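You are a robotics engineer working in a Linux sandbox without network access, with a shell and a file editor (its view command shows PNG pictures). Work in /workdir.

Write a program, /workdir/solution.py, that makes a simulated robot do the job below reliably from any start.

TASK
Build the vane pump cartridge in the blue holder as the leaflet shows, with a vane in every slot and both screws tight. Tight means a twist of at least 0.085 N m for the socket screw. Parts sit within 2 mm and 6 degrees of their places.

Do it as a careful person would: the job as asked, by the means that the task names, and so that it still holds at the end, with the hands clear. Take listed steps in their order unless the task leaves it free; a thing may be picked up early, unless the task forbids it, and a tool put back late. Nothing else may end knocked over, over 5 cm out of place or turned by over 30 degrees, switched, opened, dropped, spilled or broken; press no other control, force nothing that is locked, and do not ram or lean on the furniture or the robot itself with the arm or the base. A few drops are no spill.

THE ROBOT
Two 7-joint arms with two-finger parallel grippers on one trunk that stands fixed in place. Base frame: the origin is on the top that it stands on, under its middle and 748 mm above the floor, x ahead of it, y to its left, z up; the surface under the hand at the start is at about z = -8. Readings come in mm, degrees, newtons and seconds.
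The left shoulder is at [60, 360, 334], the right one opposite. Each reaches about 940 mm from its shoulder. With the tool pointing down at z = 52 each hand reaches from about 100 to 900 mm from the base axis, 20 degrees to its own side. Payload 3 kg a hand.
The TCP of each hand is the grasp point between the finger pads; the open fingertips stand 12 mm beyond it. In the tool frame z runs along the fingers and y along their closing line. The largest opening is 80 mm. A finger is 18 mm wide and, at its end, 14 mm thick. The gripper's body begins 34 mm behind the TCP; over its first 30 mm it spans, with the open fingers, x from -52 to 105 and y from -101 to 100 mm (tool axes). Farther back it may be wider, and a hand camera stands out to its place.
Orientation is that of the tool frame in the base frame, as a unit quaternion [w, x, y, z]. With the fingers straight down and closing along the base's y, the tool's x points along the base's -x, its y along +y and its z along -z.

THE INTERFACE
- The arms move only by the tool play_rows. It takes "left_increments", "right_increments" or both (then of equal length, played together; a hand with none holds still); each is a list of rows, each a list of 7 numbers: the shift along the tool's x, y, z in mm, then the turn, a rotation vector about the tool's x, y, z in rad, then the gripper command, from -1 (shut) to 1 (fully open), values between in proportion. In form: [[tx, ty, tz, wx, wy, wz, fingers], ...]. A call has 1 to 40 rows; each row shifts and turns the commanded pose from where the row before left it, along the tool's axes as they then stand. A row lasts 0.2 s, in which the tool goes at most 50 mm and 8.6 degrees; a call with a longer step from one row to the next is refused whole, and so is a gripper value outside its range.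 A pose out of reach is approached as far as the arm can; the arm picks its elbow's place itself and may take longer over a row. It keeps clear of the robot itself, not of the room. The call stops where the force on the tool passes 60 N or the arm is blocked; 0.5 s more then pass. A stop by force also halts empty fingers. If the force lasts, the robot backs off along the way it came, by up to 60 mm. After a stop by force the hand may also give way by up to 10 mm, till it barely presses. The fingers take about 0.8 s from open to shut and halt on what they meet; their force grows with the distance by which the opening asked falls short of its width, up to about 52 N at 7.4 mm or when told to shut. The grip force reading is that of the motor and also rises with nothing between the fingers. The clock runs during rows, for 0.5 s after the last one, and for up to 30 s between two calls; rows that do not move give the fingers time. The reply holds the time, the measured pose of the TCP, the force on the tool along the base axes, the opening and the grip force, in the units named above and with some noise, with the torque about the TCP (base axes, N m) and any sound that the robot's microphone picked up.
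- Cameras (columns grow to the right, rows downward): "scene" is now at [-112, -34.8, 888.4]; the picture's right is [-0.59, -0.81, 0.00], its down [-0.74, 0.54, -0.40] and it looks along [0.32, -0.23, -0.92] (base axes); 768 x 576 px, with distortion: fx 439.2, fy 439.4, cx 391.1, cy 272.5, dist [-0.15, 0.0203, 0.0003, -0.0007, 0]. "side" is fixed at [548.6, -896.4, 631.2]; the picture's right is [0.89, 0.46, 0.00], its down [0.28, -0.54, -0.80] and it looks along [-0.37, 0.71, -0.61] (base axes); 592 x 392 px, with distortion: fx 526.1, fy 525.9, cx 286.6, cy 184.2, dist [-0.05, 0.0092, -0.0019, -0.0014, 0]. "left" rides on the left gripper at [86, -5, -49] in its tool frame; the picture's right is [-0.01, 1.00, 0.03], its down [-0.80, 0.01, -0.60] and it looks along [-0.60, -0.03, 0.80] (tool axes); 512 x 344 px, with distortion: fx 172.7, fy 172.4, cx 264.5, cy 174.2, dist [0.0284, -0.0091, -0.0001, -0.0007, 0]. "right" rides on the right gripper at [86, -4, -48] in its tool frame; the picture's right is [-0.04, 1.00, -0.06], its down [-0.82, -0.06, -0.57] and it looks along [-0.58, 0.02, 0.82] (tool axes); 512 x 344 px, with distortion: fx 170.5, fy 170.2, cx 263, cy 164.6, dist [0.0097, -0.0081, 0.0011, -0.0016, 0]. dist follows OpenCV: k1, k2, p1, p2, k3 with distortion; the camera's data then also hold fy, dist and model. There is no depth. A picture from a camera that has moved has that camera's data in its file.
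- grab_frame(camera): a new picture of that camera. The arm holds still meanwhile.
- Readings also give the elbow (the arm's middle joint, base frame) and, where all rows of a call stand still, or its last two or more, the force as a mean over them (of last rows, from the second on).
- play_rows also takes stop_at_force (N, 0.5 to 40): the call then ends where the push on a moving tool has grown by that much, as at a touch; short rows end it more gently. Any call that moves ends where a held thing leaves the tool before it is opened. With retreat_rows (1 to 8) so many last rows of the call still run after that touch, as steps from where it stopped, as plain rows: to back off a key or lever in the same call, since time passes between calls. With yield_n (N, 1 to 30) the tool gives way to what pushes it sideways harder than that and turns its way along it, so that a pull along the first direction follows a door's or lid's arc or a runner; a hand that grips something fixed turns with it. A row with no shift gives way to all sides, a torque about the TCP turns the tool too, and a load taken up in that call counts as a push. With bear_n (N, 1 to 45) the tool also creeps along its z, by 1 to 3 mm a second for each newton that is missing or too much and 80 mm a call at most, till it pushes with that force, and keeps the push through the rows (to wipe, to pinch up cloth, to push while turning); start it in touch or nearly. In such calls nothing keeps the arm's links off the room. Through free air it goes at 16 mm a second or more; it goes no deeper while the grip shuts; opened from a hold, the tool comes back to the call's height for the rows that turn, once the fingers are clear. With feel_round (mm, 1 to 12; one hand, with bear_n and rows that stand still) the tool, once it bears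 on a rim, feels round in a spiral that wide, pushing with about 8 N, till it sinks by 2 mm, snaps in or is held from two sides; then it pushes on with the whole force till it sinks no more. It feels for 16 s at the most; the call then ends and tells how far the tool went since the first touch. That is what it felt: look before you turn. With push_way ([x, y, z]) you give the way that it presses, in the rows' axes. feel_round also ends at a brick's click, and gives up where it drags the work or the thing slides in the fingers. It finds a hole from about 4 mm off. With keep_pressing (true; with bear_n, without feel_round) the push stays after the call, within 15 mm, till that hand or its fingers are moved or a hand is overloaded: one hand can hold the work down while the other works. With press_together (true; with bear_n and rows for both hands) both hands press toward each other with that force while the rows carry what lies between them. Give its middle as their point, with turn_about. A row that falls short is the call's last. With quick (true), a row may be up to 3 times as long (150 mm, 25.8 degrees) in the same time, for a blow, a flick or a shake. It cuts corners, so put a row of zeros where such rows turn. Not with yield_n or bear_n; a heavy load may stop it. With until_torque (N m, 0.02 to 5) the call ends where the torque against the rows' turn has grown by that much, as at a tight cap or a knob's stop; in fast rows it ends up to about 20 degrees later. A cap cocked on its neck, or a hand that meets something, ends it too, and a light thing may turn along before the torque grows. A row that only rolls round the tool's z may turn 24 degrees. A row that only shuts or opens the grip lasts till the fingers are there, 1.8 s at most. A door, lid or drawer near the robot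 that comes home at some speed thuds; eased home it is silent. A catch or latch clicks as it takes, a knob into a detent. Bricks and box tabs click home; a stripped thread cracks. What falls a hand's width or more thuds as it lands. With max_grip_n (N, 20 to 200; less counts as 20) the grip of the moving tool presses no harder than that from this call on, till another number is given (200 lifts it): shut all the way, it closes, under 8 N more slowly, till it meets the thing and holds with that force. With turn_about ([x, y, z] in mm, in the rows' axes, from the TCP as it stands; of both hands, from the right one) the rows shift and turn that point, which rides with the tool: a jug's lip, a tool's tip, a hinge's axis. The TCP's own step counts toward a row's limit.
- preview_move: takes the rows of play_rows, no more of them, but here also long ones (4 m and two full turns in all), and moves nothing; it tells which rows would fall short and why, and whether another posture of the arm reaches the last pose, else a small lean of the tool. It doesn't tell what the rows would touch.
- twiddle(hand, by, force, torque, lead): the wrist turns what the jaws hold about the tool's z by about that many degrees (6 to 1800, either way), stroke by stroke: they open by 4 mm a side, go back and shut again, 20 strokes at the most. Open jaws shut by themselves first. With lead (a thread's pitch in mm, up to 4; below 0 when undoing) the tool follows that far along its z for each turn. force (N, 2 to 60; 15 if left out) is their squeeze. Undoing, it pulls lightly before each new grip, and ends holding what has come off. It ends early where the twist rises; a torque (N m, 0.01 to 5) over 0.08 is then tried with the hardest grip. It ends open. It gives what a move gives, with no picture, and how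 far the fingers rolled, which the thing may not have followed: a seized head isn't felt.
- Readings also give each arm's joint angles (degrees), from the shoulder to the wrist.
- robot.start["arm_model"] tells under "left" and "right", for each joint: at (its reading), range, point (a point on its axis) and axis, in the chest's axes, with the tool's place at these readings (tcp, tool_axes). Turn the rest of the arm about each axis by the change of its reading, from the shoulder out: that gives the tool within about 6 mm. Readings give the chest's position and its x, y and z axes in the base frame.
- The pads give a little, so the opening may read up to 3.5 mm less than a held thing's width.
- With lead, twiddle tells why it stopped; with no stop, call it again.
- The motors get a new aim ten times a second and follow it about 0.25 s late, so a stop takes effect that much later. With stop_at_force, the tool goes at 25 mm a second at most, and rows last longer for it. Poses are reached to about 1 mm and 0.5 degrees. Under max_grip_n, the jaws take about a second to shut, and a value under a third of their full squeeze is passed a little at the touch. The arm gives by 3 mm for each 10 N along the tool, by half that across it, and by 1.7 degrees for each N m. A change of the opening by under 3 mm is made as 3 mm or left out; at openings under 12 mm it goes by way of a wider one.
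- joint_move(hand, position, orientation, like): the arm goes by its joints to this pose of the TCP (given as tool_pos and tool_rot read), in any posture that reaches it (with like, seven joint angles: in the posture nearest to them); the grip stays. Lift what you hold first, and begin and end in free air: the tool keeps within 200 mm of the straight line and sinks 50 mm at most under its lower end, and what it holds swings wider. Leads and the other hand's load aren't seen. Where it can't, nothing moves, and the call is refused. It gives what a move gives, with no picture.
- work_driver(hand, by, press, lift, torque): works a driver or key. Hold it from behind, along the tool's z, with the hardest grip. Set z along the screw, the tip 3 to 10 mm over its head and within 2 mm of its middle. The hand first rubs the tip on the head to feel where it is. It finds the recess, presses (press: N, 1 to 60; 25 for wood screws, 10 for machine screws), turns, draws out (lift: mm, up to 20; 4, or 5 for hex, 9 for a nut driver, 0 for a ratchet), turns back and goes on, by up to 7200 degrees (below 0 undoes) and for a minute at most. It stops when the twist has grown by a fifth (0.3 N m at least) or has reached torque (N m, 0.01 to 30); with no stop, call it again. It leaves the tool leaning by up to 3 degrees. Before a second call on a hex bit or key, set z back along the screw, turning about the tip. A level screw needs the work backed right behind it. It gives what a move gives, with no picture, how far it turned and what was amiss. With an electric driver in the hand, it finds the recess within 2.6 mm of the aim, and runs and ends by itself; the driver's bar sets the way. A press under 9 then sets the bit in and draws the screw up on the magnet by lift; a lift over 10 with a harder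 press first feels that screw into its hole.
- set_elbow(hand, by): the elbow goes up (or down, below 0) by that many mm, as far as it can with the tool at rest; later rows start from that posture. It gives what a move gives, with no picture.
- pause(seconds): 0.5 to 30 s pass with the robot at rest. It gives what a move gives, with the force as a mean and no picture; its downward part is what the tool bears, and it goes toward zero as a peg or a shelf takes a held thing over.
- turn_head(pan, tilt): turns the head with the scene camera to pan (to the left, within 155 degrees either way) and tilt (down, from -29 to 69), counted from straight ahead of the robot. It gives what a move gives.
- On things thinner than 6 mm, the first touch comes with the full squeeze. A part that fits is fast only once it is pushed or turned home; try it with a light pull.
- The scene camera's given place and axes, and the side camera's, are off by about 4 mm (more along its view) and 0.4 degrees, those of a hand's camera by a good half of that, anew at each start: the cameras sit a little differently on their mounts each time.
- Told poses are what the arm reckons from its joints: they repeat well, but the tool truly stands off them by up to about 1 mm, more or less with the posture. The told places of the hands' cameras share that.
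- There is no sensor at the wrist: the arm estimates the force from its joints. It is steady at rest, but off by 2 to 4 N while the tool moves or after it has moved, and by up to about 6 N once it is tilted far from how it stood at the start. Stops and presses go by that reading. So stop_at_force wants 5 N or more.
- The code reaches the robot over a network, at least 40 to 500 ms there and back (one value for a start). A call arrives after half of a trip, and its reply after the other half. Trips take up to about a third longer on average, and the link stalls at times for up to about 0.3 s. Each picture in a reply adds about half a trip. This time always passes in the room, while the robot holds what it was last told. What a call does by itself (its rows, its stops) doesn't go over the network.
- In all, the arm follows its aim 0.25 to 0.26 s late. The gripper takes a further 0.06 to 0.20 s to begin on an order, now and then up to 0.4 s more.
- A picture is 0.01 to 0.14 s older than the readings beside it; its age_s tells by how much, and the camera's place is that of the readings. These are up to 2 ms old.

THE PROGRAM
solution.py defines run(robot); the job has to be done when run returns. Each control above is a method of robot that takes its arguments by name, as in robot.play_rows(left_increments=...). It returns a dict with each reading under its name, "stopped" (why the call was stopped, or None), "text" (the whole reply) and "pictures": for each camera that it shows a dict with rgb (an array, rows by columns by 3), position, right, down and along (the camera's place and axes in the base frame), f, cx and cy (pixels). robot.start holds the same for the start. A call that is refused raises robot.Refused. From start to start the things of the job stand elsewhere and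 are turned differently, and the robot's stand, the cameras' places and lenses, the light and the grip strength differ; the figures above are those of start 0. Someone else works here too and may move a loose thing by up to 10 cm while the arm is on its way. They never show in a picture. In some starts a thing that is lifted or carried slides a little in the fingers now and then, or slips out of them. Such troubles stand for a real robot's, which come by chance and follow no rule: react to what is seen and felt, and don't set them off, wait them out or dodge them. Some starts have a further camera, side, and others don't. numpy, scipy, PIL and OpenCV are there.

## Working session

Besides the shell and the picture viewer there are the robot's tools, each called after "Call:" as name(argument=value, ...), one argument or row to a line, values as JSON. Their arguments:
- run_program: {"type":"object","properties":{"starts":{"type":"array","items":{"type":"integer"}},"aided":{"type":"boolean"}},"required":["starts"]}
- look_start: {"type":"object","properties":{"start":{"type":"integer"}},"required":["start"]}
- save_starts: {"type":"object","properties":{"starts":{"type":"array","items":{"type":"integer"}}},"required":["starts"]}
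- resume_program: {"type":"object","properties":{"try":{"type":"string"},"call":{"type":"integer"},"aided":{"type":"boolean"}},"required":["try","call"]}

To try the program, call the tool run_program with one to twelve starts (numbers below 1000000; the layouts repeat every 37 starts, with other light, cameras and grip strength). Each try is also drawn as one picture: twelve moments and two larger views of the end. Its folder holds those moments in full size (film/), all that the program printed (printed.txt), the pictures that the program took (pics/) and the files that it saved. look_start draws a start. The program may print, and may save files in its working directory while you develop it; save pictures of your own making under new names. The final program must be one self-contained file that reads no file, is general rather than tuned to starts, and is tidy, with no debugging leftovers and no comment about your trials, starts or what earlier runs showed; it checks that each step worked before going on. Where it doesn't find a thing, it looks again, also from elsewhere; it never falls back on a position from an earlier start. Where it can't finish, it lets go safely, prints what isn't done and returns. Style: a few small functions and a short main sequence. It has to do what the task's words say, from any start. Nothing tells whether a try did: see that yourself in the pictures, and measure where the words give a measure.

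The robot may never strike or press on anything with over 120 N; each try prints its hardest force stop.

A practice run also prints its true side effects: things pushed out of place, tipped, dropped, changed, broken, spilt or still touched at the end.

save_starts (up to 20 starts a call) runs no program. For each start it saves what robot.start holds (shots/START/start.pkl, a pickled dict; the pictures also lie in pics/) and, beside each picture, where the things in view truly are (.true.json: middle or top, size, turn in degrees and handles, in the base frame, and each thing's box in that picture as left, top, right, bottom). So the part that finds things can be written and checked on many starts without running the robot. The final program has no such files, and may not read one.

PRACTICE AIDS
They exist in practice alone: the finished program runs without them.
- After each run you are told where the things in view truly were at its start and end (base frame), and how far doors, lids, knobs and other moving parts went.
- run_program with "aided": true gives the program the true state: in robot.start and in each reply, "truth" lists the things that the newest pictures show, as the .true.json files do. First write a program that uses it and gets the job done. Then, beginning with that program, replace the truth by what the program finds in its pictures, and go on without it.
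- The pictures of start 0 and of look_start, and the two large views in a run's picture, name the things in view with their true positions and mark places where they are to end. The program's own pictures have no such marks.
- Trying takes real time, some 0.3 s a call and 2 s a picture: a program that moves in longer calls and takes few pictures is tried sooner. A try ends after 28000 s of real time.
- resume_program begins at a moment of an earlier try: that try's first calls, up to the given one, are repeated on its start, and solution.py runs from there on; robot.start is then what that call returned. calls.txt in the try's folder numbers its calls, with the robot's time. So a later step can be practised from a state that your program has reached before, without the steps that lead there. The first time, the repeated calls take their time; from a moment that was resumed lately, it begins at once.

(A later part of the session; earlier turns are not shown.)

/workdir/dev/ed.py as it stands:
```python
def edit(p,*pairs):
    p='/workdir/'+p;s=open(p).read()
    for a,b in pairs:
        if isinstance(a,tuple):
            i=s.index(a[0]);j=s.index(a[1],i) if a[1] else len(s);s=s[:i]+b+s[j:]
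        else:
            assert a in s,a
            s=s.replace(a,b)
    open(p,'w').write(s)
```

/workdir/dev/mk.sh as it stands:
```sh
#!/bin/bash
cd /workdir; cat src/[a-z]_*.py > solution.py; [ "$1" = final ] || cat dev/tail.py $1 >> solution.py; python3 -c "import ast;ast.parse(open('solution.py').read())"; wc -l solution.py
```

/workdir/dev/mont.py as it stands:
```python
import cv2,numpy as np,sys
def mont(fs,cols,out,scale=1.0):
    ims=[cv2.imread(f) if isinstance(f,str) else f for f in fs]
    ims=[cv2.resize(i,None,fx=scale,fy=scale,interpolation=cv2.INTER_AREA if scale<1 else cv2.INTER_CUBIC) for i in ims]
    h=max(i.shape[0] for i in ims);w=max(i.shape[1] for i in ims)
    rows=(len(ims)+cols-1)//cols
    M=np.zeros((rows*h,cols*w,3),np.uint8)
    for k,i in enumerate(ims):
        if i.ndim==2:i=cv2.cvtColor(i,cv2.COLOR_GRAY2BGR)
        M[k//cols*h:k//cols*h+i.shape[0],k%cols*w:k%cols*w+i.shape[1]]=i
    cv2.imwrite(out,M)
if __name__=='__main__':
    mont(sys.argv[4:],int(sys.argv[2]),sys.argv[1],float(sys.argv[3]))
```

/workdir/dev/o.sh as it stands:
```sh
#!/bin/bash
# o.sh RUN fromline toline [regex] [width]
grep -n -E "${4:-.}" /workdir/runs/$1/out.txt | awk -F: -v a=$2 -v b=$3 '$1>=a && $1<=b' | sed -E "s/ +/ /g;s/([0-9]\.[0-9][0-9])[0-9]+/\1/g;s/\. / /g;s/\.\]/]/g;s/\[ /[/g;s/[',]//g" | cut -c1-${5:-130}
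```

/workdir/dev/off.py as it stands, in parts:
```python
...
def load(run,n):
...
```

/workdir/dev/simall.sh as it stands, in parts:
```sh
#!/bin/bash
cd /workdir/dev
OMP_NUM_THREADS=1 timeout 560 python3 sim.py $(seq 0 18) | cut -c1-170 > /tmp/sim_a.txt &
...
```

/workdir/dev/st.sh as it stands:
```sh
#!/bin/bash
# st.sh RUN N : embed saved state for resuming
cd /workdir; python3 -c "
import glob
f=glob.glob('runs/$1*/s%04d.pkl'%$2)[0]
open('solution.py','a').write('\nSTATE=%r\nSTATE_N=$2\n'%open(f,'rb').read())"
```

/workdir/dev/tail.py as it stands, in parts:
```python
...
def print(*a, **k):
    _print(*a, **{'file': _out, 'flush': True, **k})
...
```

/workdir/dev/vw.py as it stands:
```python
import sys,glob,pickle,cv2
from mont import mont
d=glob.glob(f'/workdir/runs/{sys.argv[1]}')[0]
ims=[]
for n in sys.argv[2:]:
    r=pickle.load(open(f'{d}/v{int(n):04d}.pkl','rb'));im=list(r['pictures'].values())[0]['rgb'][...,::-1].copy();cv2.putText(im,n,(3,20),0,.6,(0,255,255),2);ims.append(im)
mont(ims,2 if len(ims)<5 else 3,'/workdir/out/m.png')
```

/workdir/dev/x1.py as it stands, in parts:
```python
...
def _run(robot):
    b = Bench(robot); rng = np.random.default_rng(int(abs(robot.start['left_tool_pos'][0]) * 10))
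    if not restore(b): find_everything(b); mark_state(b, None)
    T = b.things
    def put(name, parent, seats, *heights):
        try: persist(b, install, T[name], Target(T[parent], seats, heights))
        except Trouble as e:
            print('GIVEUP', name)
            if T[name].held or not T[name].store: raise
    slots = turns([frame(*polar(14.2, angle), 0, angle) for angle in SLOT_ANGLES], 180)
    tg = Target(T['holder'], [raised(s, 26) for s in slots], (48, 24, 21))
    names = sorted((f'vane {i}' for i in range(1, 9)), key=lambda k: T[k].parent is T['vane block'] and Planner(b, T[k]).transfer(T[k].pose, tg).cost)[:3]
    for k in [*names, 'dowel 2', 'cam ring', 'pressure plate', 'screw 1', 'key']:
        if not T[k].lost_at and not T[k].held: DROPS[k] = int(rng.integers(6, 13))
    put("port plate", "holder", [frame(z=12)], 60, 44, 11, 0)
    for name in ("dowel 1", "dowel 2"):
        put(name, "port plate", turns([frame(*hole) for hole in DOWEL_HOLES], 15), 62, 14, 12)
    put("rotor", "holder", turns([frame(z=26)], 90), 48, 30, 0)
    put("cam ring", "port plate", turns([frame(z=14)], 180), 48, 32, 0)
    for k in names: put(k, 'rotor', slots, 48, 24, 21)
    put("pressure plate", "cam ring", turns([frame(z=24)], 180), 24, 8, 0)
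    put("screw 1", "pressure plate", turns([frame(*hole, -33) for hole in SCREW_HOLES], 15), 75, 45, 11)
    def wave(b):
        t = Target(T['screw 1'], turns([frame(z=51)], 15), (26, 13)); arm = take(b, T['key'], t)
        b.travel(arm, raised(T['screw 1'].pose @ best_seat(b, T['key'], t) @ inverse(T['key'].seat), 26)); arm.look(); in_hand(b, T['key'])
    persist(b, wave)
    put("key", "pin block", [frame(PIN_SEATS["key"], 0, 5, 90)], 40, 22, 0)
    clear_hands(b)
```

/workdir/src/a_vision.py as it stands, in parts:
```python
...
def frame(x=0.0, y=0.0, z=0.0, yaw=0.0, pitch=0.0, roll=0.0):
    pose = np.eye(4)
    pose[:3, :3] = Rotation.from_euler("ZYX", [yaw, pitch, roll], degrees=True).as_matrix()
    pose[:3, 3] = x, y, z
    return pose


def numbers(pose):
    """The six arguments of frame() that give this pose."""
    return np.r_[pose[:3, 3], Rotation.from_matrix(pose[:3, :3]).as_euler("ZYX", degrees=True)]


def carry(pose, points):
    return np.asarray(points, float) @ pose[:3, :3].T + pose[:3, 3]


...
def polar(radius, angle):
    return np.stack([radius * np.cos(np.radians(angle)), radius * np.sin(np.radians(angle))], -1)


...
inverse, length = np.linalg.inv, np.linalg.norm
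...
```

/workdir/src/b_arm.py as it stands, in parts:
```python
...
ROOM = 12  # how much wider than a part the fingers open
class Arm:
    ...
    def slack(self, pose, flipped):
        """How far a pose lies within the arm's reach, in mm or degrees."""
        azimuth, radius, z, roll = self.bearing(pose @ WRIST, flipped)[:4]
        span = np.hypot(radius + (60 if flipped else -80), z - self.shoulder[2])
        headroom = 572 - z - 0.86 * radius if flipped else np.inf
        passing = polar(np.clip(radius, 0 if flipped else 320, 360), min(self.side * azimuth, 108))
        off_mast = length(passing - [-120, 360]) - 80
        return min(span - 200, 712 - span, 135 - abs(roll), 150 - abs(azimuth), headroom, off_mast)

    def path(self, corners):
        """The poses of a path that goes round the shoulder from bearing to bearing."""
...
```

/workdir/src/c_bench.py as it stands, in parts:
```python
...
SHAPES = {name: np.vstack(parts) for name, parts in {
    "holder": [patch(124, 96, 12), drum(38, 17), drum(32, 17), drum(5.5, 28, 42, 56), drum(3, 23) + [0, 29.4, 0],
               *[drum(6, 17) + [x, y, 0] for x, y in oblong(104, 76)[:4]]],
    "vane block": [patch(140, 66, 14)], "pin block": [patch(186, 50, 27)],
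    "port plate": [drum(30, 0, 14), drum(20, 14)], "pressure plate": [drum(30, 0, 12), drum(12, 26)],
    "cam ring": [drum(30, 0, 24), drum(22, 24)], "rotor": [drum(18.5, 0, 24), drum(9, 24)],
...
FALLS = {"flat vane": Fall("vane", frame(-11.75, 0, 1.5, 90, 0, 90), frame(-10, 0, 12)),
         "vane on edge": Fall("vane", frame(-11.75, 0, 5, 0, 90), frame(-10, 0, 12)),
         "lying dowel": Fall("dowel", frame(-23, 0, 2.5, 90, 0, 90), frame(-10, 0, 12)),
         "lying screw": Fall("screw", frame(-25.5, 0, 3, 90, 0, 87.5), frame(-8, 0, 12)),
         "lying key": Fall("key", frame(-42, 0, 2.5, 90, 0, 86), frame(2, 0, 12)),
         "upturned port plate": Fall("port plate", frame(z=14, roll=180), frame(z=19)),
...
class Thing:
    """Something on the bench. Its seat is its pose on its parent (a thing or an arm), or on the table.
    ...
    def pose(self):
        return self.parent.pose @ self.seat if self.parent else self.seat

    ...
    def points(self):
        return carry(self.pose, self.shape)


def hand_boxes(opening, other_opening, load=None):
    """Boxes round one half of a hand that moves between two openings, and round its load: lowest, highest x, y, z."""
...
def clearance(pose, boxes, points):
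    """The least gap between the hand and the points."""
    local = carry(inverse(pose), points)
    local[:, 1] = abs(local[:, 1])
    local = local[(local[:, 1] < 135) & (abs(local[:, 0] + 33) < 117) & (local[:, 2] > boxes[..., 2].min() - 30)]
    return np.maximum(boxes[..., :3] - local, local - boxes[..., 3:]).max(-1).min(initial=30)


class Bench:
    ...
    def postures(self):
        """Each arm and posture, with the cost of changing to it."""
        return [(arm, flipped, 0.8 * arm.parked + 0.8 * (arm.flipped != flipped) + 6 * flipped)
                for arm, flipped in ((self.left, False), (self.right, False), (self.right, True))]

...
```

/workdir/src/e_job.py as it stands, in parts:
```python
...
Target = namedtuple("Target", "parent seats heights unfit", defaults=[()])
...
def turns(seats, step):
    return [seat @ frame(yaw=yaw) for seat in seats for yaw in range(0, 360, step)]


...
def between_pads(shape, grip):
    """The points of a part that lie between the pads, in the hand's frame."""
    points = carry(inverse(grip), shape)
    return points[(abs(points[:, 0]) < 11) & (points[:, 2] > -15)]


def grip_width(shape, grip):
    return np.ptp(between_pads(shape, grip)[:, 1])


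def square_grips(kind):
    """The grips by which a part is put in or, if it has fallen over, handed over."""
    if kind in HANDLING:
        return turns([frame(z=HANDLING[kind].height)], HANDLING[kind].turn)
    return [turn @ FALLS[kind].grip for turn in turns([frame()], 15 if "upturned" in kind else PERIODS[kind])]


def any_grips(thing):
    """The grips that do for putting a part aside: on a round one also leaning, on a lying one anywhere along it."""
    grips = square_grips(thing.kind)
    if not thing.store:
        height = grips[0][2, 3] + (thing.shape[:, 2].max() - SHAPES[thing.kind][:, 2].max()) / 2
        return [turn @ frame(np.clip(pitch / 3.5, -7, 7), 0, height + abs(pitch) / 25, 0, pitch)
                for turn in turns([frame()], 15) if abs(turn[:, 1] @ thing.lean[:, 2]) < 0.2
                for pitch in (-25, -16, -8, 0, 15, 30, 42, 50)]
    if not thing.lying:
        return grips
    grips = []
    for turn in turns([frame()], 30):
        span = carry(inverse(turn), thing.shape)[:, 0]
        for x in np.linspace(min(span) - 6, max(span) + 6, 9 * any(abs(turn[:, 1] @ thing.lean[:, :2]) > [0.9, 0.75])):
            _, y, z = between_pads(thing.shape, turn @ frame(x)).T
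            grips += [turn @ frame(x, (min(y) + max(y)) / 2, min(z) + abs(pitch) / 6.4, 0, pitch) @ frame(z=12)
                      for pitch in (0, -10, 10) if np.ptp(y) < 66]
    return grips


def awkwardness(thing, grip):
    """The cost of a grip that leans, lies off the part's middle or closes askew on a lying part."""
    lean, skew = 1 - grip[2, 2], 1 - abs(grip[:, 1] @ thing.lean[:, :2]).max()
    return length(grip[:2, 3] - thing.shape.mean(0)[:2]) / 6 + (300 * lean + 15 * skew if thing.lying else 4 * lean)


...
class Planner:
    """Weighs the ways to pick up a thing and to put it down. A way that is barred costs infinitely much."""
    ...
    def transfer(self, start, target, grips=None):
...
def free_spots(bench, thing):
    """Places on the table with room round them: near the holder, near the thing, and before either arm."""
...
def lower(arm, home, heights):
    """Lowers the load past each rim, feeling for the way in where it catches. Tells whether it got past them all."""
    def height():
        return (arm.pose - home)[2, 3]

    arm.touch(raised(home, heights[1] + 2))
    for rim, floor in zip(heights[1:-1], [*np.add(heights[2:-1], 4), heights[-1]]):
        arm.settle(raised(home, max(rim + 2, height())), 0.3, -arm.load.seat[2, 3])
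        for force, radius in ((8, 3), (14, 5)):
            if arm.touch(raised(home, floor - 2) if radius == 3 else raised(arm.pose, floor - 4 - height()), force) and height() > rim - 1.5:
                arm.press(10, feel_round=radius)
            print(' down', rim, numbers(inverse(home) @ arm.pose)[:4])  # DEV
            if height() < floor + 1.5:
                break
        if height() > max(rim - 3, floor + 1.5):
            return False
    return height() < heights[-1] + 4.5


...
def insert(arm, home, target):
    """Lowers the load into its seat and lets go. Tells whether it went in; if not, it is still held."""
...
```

View /workdir/out/m.png

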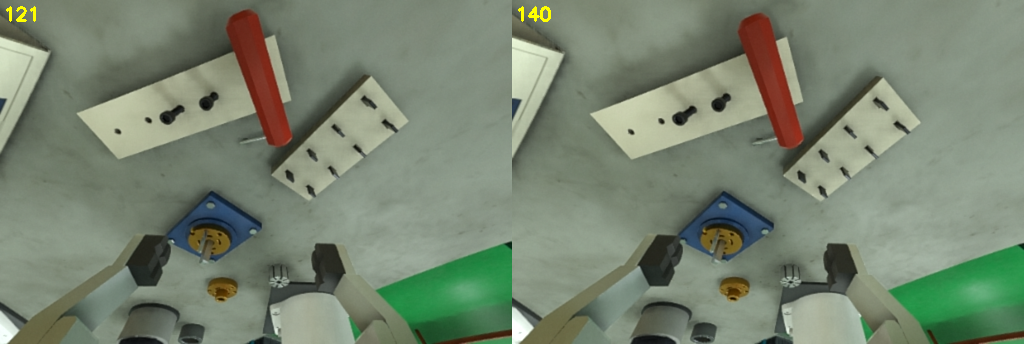

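```bash
cd /workdir && python3 - <<'E'
import sys; sys.path.insert(0,'/workdir/dev')
from ed import edit
edit('src/b_arm.py',('''        passing = polar(np.clip(radius, 0 if flipped else 320, 360), min(self.side * azimuth, 108))
        off_mast = length(passing - [-120, 360]) - 80
''','''        off_mast = length(polar(min(radius, 360), min(self.side * azimuth, 108)) - [-120, 360]) - 70
'''),('headroom = 572 - z - 0.86 * radius if flipped else np.inf','flipped_room = min(572 - z - 0.86 * radius, 4000 * (pose[2, 2] - 0.98)) if flipped else np.inf'),
('abs(azimuth), headroom,','abs(azimuth), flipped_room,'))
edit('src/e_job.py',(('            _, y, z = between_pads(thing.shape, turn @ frame(x)).T','def awkwardness'),'''            _, y, z = between_pads(thing.shape, turn @ frame(x)).T
            grips += [turn @ frame(x, (min(y) + max(y)) / 2, min(z) + abs(pitch) / 6.5, 0, pitch) @ frame(z=12)
                      for pitch in (0, -10, 10, -25, 25) if np.ptp(y) < 66]
    return [grip for grip in grips if any(abs(x) < 8.5 and z > -10.4 for x, _, z in between_pads(thing.shape, grip))]


'''),('(300 * lean + 15 * skew if','(30 * lean ** 0.5 + 15 * skew if'),("lean, skew = 1 - grip[2, 2],","lean, skew = abs(1 - grip[2, 2]),"))
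E
cd dev; python3 sim.py 12 | cut -c1-150 | sed -n '5,10p;$p';python3 sim.py 33 | cut -c1-150 | sed -n '7,10p;$p'; cat > h3.py <<'E'
from off import *
for run,n,name in (('042_start12',121,'dowel 2'),('040_start3',None,None)):
    if n is None: n=sorted(int(f[-8:-4]) for f in glob.glob(f'/workdir/runs/{run}/s[0-9]*.pkl') if int(f[-8:-4])<480)[-1]
    b=load(run,n);t=[t for t in b.things.values() if t.lost_at][0];t0=time.time();G=any_grips(t)
    m=Planner(b,t).transfer(t.pose,free_spots(b,t),G);print(t.kind,len(G),m.cost,m.grip is not None and (m.arm.name,m.flipped,numbers(m.grip)),time.time()-t0)
E
python3 h3.py
```

```text
plan cam ring inf False
plan cam ring 9.3 ('right', False, [-1.0, 4.0, -75.0, -16.0])
plan cam ring 2.0 ('right', False, [0.0, 0.0, -90.0, 0.0])
roomy [ 0. -0.  0. -0.] 6
plan vane 7.6 ('right', False, [0.0, 0.0, 180.0, 0.0])
plan vane 6.4 ('right', False, [0.0, 0.0, 180.0, 0.0])
12 7s LLLL!caRRRRRRRRLRLRLR max (9.3, 'cam')
plan cam ring 23.7 ('right', True, [0.0, 0.0, -60.0, 0.0])
FLIP
roomy [ 0. -0.  0.  0.] 11
plan vane 13.0 ('right', True, [0.0, 0.0, 0.0, 0.0])
33 20s LLL!roLLF~FFL~LLLLLLLLL max (23.7, 'cam')
lying dowel 312 inf False 0.7910594940185547
flat vane 264 inf False 0.692349910736084
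```

```bash
cd /workdir/dev && cat >> h3.py <<'E'
    R=[]
    for g in G:
        w=grip_width(t.shape,g);P=t.pose@g;bx=hand_boxes(w,w+ROOM);floor=P[2,3]-9.5
        r=min((clearance(P,bx[i:i+1],o.points[o.points[:,2]>floor]),k,i) for k,o in b.things.items() if o is not t for i in range(6))
        R.append((round(r[0],1),*r[1:],numbers(g)[[0,1,3,4]].round().tolist(),[round(a.slack(P,f)) for a,f,_ in b.postures()]))
    for r in sorted(R)[::-1][:6]: print(*r)
E
python3 h3.py
```

```text
lying dowel 312 inf False 0.7859477996826172
-0.3 vane 6 1 [-0.0, -3.0, 90.0, -25.0] [-1, 80, -295]
-1.4 key 3 [-0.0, -1.0, 90.0, -25.0] [-1, 80, -295]
-1.7 key 3 [0.0, 3.0, 90.0, -25.0] [-1, 80, -295]
-1.7 key 3 [0.0, 1.0, 90.0, -25.0] [-1, 80, -295]
-1.7 key 3 [-0.0, -8.0, 90.0, -10.0] [2, 80, -45]
-2.4 key 3 [0.0, 2.0, 90.0, -10.0] [3, 80, -45]
flat vane 264 inf False 0.714601993560791
1.8 holder 0 [-0.0, -11.0, 90.0, 0.0] [-29, -10, -32]
1.5 holder 0 [-0.0, -8.0, 90.0, 0.0] [-30, -8, -32]
-1.3 holder 0 [-0.0, -6.0, 90.0, 0.0] [-30, -6, -32]
-2.2 dowel 1 4 [-0.0, -6.0, -90.0, 0.0] [75, -6, 80]
-2.2 dowel 1 4 [-0.0, -8.0, -90.0, 0.0] [75, -8, 80]
-2.2 dowel 1 4 [-0.0, -11.0, -90.0, 0.0] [75, -10, 80]
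```

```bash
cd /workdir && python3 - <<'E'
import sys; sys.path.insert(0,'/workdir/dev')
from ed import edit
edit('src/e_job.py',(('def any_grips','def awkwardness'),'''def leaning_grips(thing):
    """Grips on a round part that close across the way it tilts."""
    height = square_grips(thing.kind)[0][2, 3] + (thing.shape[:, 2].max() - SHAPES[thing.kind][:, 2].max()) / 2
    return [turn @ frame(np.clip(pitch / 3.5, -7, 7), 0, height + abs(pitch) / 25, 0, pitch)
            for turn in turns([frame()], 15) if abs(turn[:, 1] @ thing.lean[:, 2]) < 0.2
            for pitch in (-25, -16, -8, 0, 15, 30, 42, 50)]


def low_grips(thing):
    """Grips on a lying part, across it or along it, ever more askew, off its middle and leaning."""
    shape, chance = thing.shape, np.random.default_rng(0)
    for trial in range(1500):
        skew, along, pitch = chance.uniform(-1, 1, 3) * min(1, trial // 4 / 60)
        turn = frame(yaw=90 * trial + 30 * skew)
        span = carry(inverse(turn), shape)[:, 0]
        spot = turn @ frame((min(span) + max(span) + along * (np.ptp(span) + 12)) / 2)
        _, y, z = between_pads(shape, spot).T
        grip = spot @ frame(0, (min(y) + max(y)) / 2, min(z) + 6 * pitch ** 2, 0, 40 * pitch * abs(pitch)) @ frame(z=12)
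        if np.ptp(y) < 66 and any(abs(x) < 8.5 and z > -10.4 for x, _, z in between_pads(shape, grip)):
            yield grip


def any_grips(thing):
    """The grips that do for putting a part aside."""
    return list(low_grips(thing)) if thing.lying else square_grips(thing.kind) if thing.store else leaning_grips(thing)


'''))
E
cd dev; sed -i '/^    R=\[\]/,$d' h3.py; python3 h3.py
```

```text
lying dowel 1389 11.68987276400415 ('right', False, array([  1. ,  -6. ,  13.5,  99.1, -10.1,   0. ])) 3.4093406200408936
flat vane 1294 6.80530857818141 ('left', False, array([ -1. , -11.5,  12.7, -96.4,   5.2,   0. ])) 2.85111927986145
```

```bash
cd /workdir; dev/mk.sh dev/x1.py; dev/st.sh 042_start12 103
```

```text
1718 solution.py
```

Call:
resume_program(
  try="042_start12",
  call=103,
  aided=true,
)

```text
start 12: the program ran to its end; ended at 1132 s after 666 calls; force stops 0; side effects: vp ring was dropped, not set down; picture: runs/043_start12/film.png
truly, at the start (base frame, mm): notched port plate middle [153.0, 0.0, 2.0], turned 59.0 degrees; slotted rotor middle [201.0, -268.0, 7.0], turned -31.0 degrees; cam ring middle [-86.0, -77.0, 7.0], turned 135.0 degrees; hubbed pressure plate middle [136.0, -162.0, 8.0], turned 86.0 degrees; vane middle [412.0, -282.0, 12.0], turned -124.0 degrees; vane middle [442.0, -302.0, 12.0], turned -124.0 degrees; vane middle [471.0, -323.0, 12.0], turned -124.0 degrees; vane middle [501.0, -343.0, 12.0], turned -124.0 degrees; vane middle [432.0, -252.0, 12.0], turned -124.0 degrees; vane middle [462.0, -273.0, 12.0], turned -124.0 degrees; vane middle [492.0, -293.0, 12.0], turned -124.0 degrees; vane middle [521.0, -313.0, 12.0], turned -124.0 degrees; dowel pin middle [475.0, -78.0, 23.0],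 turned 156.0 degrees; dowel pin middle [489.0, -109.0, 23.0], turned 11.0 degrees; socket screw middle [502.0, -141.0, 26.0], turned -59.0 degrees; socket screw middle [516.0, -172.0, 26.0], turned 47.0 degrees
truly, at the end (base frame, mm):
```

```bash
cd /workdir; dev/o.sh 043_start12 1 200 'trouble|FALLEN|plan|meet|taken|HARD|GIVE|EXC|leads|calls' 110 | head -60
```

```text
1: leads (466 -208 0.21)
4:FALLEN lying dowel 121 [469 -213 0 -70] sq err [0 -0 0] 90
5:plan lying dowel inf False
6:plan lying dowel 11.6 (right False [1.0 -6.0 99.0 -10.0])
7:trouble: the fingers closed to 0.0 mm on the lying dowel
8: leads (462 -186 0.15)
11:FALLEN lying dowel 151 [463 -189 0 -78] sq err [1 -0 0] 90
12:plan lying dowel inf False
13:plan lying dowel 7.1 (right False [-1.0 -10.0 84.0 -0.0])
14:trouble: the fingers closed to 0.0 mm on the lying dowel
15: leads (470 -208 0.21)
18:FALLEN lying dowel 184 [470 -211 0 -75] sq err [1 1 0] 90
19:plan lying dowel inf False
20:plan lying dowel 15.2 (left False [-22.0 -9.0 68.0 -0.0])
21:trouble: the fingers closed to 0.0 mm on the lying dowel
23: leads (472 -212 0.23)
26:FALLEN lying dowel 212 [474 -216 0 -78] sq err [0 -0 0] 90
27:plan lying dowel inf False
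28:plan lying dowel 20.7 (left False [-14.0 3.0 -71.0 27.0])
29:trouble: the fingers closed to 0.0 mm on the lying dowel
30:GIVEUP dowel 2
31:plan rotor 4.7 (left False [0.0 0.0 -150.0 0.0])
33:trouble: the rotor is not where it was
34:plan rotor 4.7 (left False [0.0 0.0 -150.0 0.0])
36:trouble: the rotor is not where it was
37:plan rotor 4.7 (left False [0.0 0.0 -150.0 0.0])
39:trouble: the rotor is not where it was
41:plan rotor inf False
42:plan rotor 5.7 (left False [1.0 4.0 -105.0 -16.0])
44:plan rotor 5.2 (left False [-2.0 4.0 -60.0 -16.0])
46:plan rotor 6.5 (left False [1.0 4.0 -105.0 -16.0])
48:plan rotor 6.7 (left False [0.0 7.0 -90.0 -25.0])
51: leads (226 -48 0.75) (624 -206 0.3) (580 -222 0.25) (448 -234 0.16)
54:FALLEN rotor 317 [220 -48 0 -4] sq err [-0 -1 -0] 0
55:plan rotor 1.3 (left False [0.0 0.0 -120.0 0.0])
62:trouble: the rotor does not go into its place
68:trouble: the rotor does not go into its place
69: leads (301 27 0.63) (625 -207 0.3) (579 -221 0.25) (447 -235 0.15) (757 247 0.12)
72:FALLEN rotor 382 [295 24 0 3] sq err [-0 0 -0] 0
73:plan rotor 1.2 (left False [0.0 0.0 -105.0 0.0])
75:plan rotor 1.2 (left False [0.0 0.0 -30.0 0.0])
83:plan cam ring inf False
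84:plan cam ring 9.2 (right False [2.0 -4.0 120.0 -16.0])
88:trouble: the cam ring slipped out of the fingers
89: leads (-58 -103 0.17) (-88 -39 0.17) (447 -233 0.16)
101:trouble: the cam ring has fallen and is not found
102: leads (-88 -39 0.19) (-46 -81 0.13) (447 -233 0.17) (417 -245 0.12)
115:trouble: the cam ring has fallen and is not found
116: leads (-58 -103 0.18) (-88 -39 0.19) (447 -233 0.17) (417 -245 0.13)
129:trouble: the cam ring has fallen and is not found
130: leads (-58 -103 0.17) (-86 -39 0.18) (449 -233 0.17)
142:trouble: the cam ring has fallen and is not found
143:GIVEUP cam ring
144:EXC persist:1436 < put:1696 < _run:1709 < run:1642 Trouble(Trouble(the cam ring has fallen and is not foun
145:calls 769 cpu 108
```

```bash
cd /workdir && dev/o.sh 043_start12 55 88 . 120; dev/o.sh 043_start12 90 92 . 150; python3 dev/vw.py 043_start12 $(sed -n 90p runs/043_start12/out.txt | grep -oE '#[0-9]+' | tr -d '#' | head -2) $(sed -n '56p;58p' runs/043_start12/out.txt | grep -oE '#[0-9]+' | tr -d '#' | head -2)
```

```text
55:plan rotor 1.3 (left False [0.0 0.0 -120.0 0.0])
56:#320 locate rotor 0.85 0.9 moved [-0.7 -0.3 0 -0.6]
57: held 35.6 [-0.4 -0.1 -0.4 0.2]
58:#331 mark holder 0.61 [-0.9 -0.5 -0 ]
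59: INHAND [-0.5 0.2 -0 ] 1
60: down 30 [-0.6 0.7 5.5 -0.3]
61: down 30 [-0.6 0.7 5.7 -0.3]
62:trouble: the rotor does not go into its place
63:#346 mark holder 0.6 [-0.1 -0.2 -0.1]
64: INHAND [0.3 0.1 -5.6] 1
65: #357 play_rows 6 (left hand): it sank and bears again or is held from two None
66: down 30 [-0.7 1.1 5.1 -1.6]
67: down 30 [-0.5 1.3 5.1 -1.6]
68:trouble: the rotor does not go into its place
69: leads (301 27 0.63) (625 -207 0.3) (579 -221 0.25) (447 -235 0.15) (757 247 0.12)
70:#373#376#379#382 spot (1.5 rotor 295 24 0 3 0 0) (0.36 rotor 312 40 0 1 -4 1)
71: trust 2.02
72:FALLEN rotor 382 [295 24 0 3] sq err [-0 0 -0] 0
73:plan rotor 1.2 (left False [0.0 0.0 -105.0 0.0])
74:#385 locate rotor 0.64 0.78 moved [-0.3 0.2 0 -45.4]
75:plan rotor 1.2 (left False [0.0 0.0 -30.0 0.0])
76:#388 locate rotor 0.77 0.86 moved [0.1 -0.3 0 0.1]
77: held 35.6 [-0.4 0.1 -0.2 -0.2]
78:#397 mark holder 0.61 [0.1 0.3 0 ]
79: INHAND [0.3 -0.6 0.3] 0
80: down 30 [0.3 0.9 -0.1 0 ]
81:#408 mark rotor 0.83 [0.1 -0.2 -0.2]
82: TRUE 408 [0.3 -0.9] -0.1 0
83:plan cam ring inf False
84:plan cam ring 9.2 (right False [2.0 -4.0 120.0 -16.0])
85:#418 locate cam ring 0.52 0.69 moved [1.9 1.9 0 -0.1]
86: held 59.4 [-0.1 0.1 -0.3 0 ]
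87: #428 HEARD thud
88:trouble: the cam ring slipped out of the fingers
90: spot
91: spot
92:#438#442#446#450 spot
```

View /workdir/out/m.png

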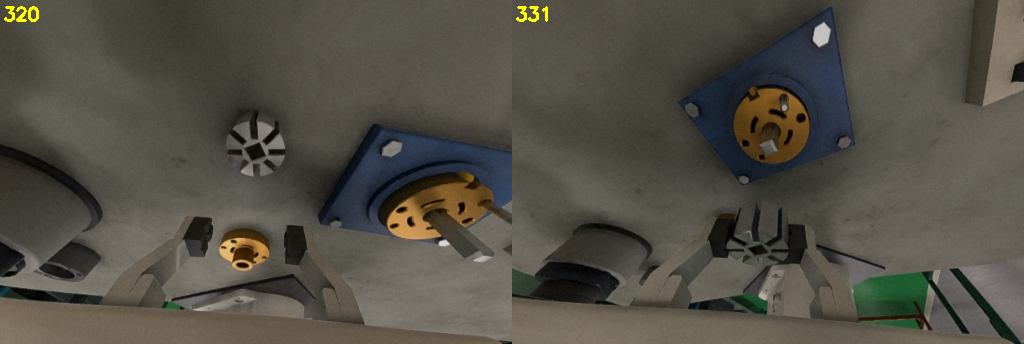

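```bash
cd /workdir; python3 - <<'E'
import sys; sys.path.insert(0,'/workdir/dev')
from ed import edit
edit('src/e_job.py',('''        if np.ptp(y) < 66 and any(abs(x) < 8.5 and z > -10.4 for x, _, z in between_pads(shape, grip)):
            yield grip
''','''        x, y, z = between_pads(shape, grip).T
        caught = y[(abs(x) < 5.5) & (z > -10.4)]
        if len(caught) and np.ptp(y) < min(66, np.ptp(caught) + 2.5):
            yield grip
'''),('heights[-1] + 4.5','heights[-1] + 8'),('30 * skew','20 * skew'))
edit('dev/x1.py',("'dowel 2', 'cam ring', 'pressure","'dowel 2', 'pressure"))
E
cd dev; python3 h3.py; python3 - <<'E'
from off import *
for k in FALLS:
    t=Thing(k,frame(),Target(None,[],()))
    if 'upt' not in k: G=list(low_grips(t));print(k,len(G),sum(abs(g[0,0])>.5 for g in G))
E
cd ..; dev/mk.sh dev/x1.py; dev/st.sh 042_start12 103
```

```text
lying dowel 622 14.142746259860369 ('right', False, array([  0.2,  -1.4,  14.2,  98.2, -18. ,  -0. ])) 1.5658855438232422
flat vane 704 6.579261152282236 ('left', False, array([  -1.8,   -6.8,   12.7, -105.1,    4.8,    0. ])) 1.5318348407745361
flat vane 704 362
vane on edge 1107 617
lying dowel 622 375
lying screw 679 410
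lying key 489 255
1720 solution.py
```

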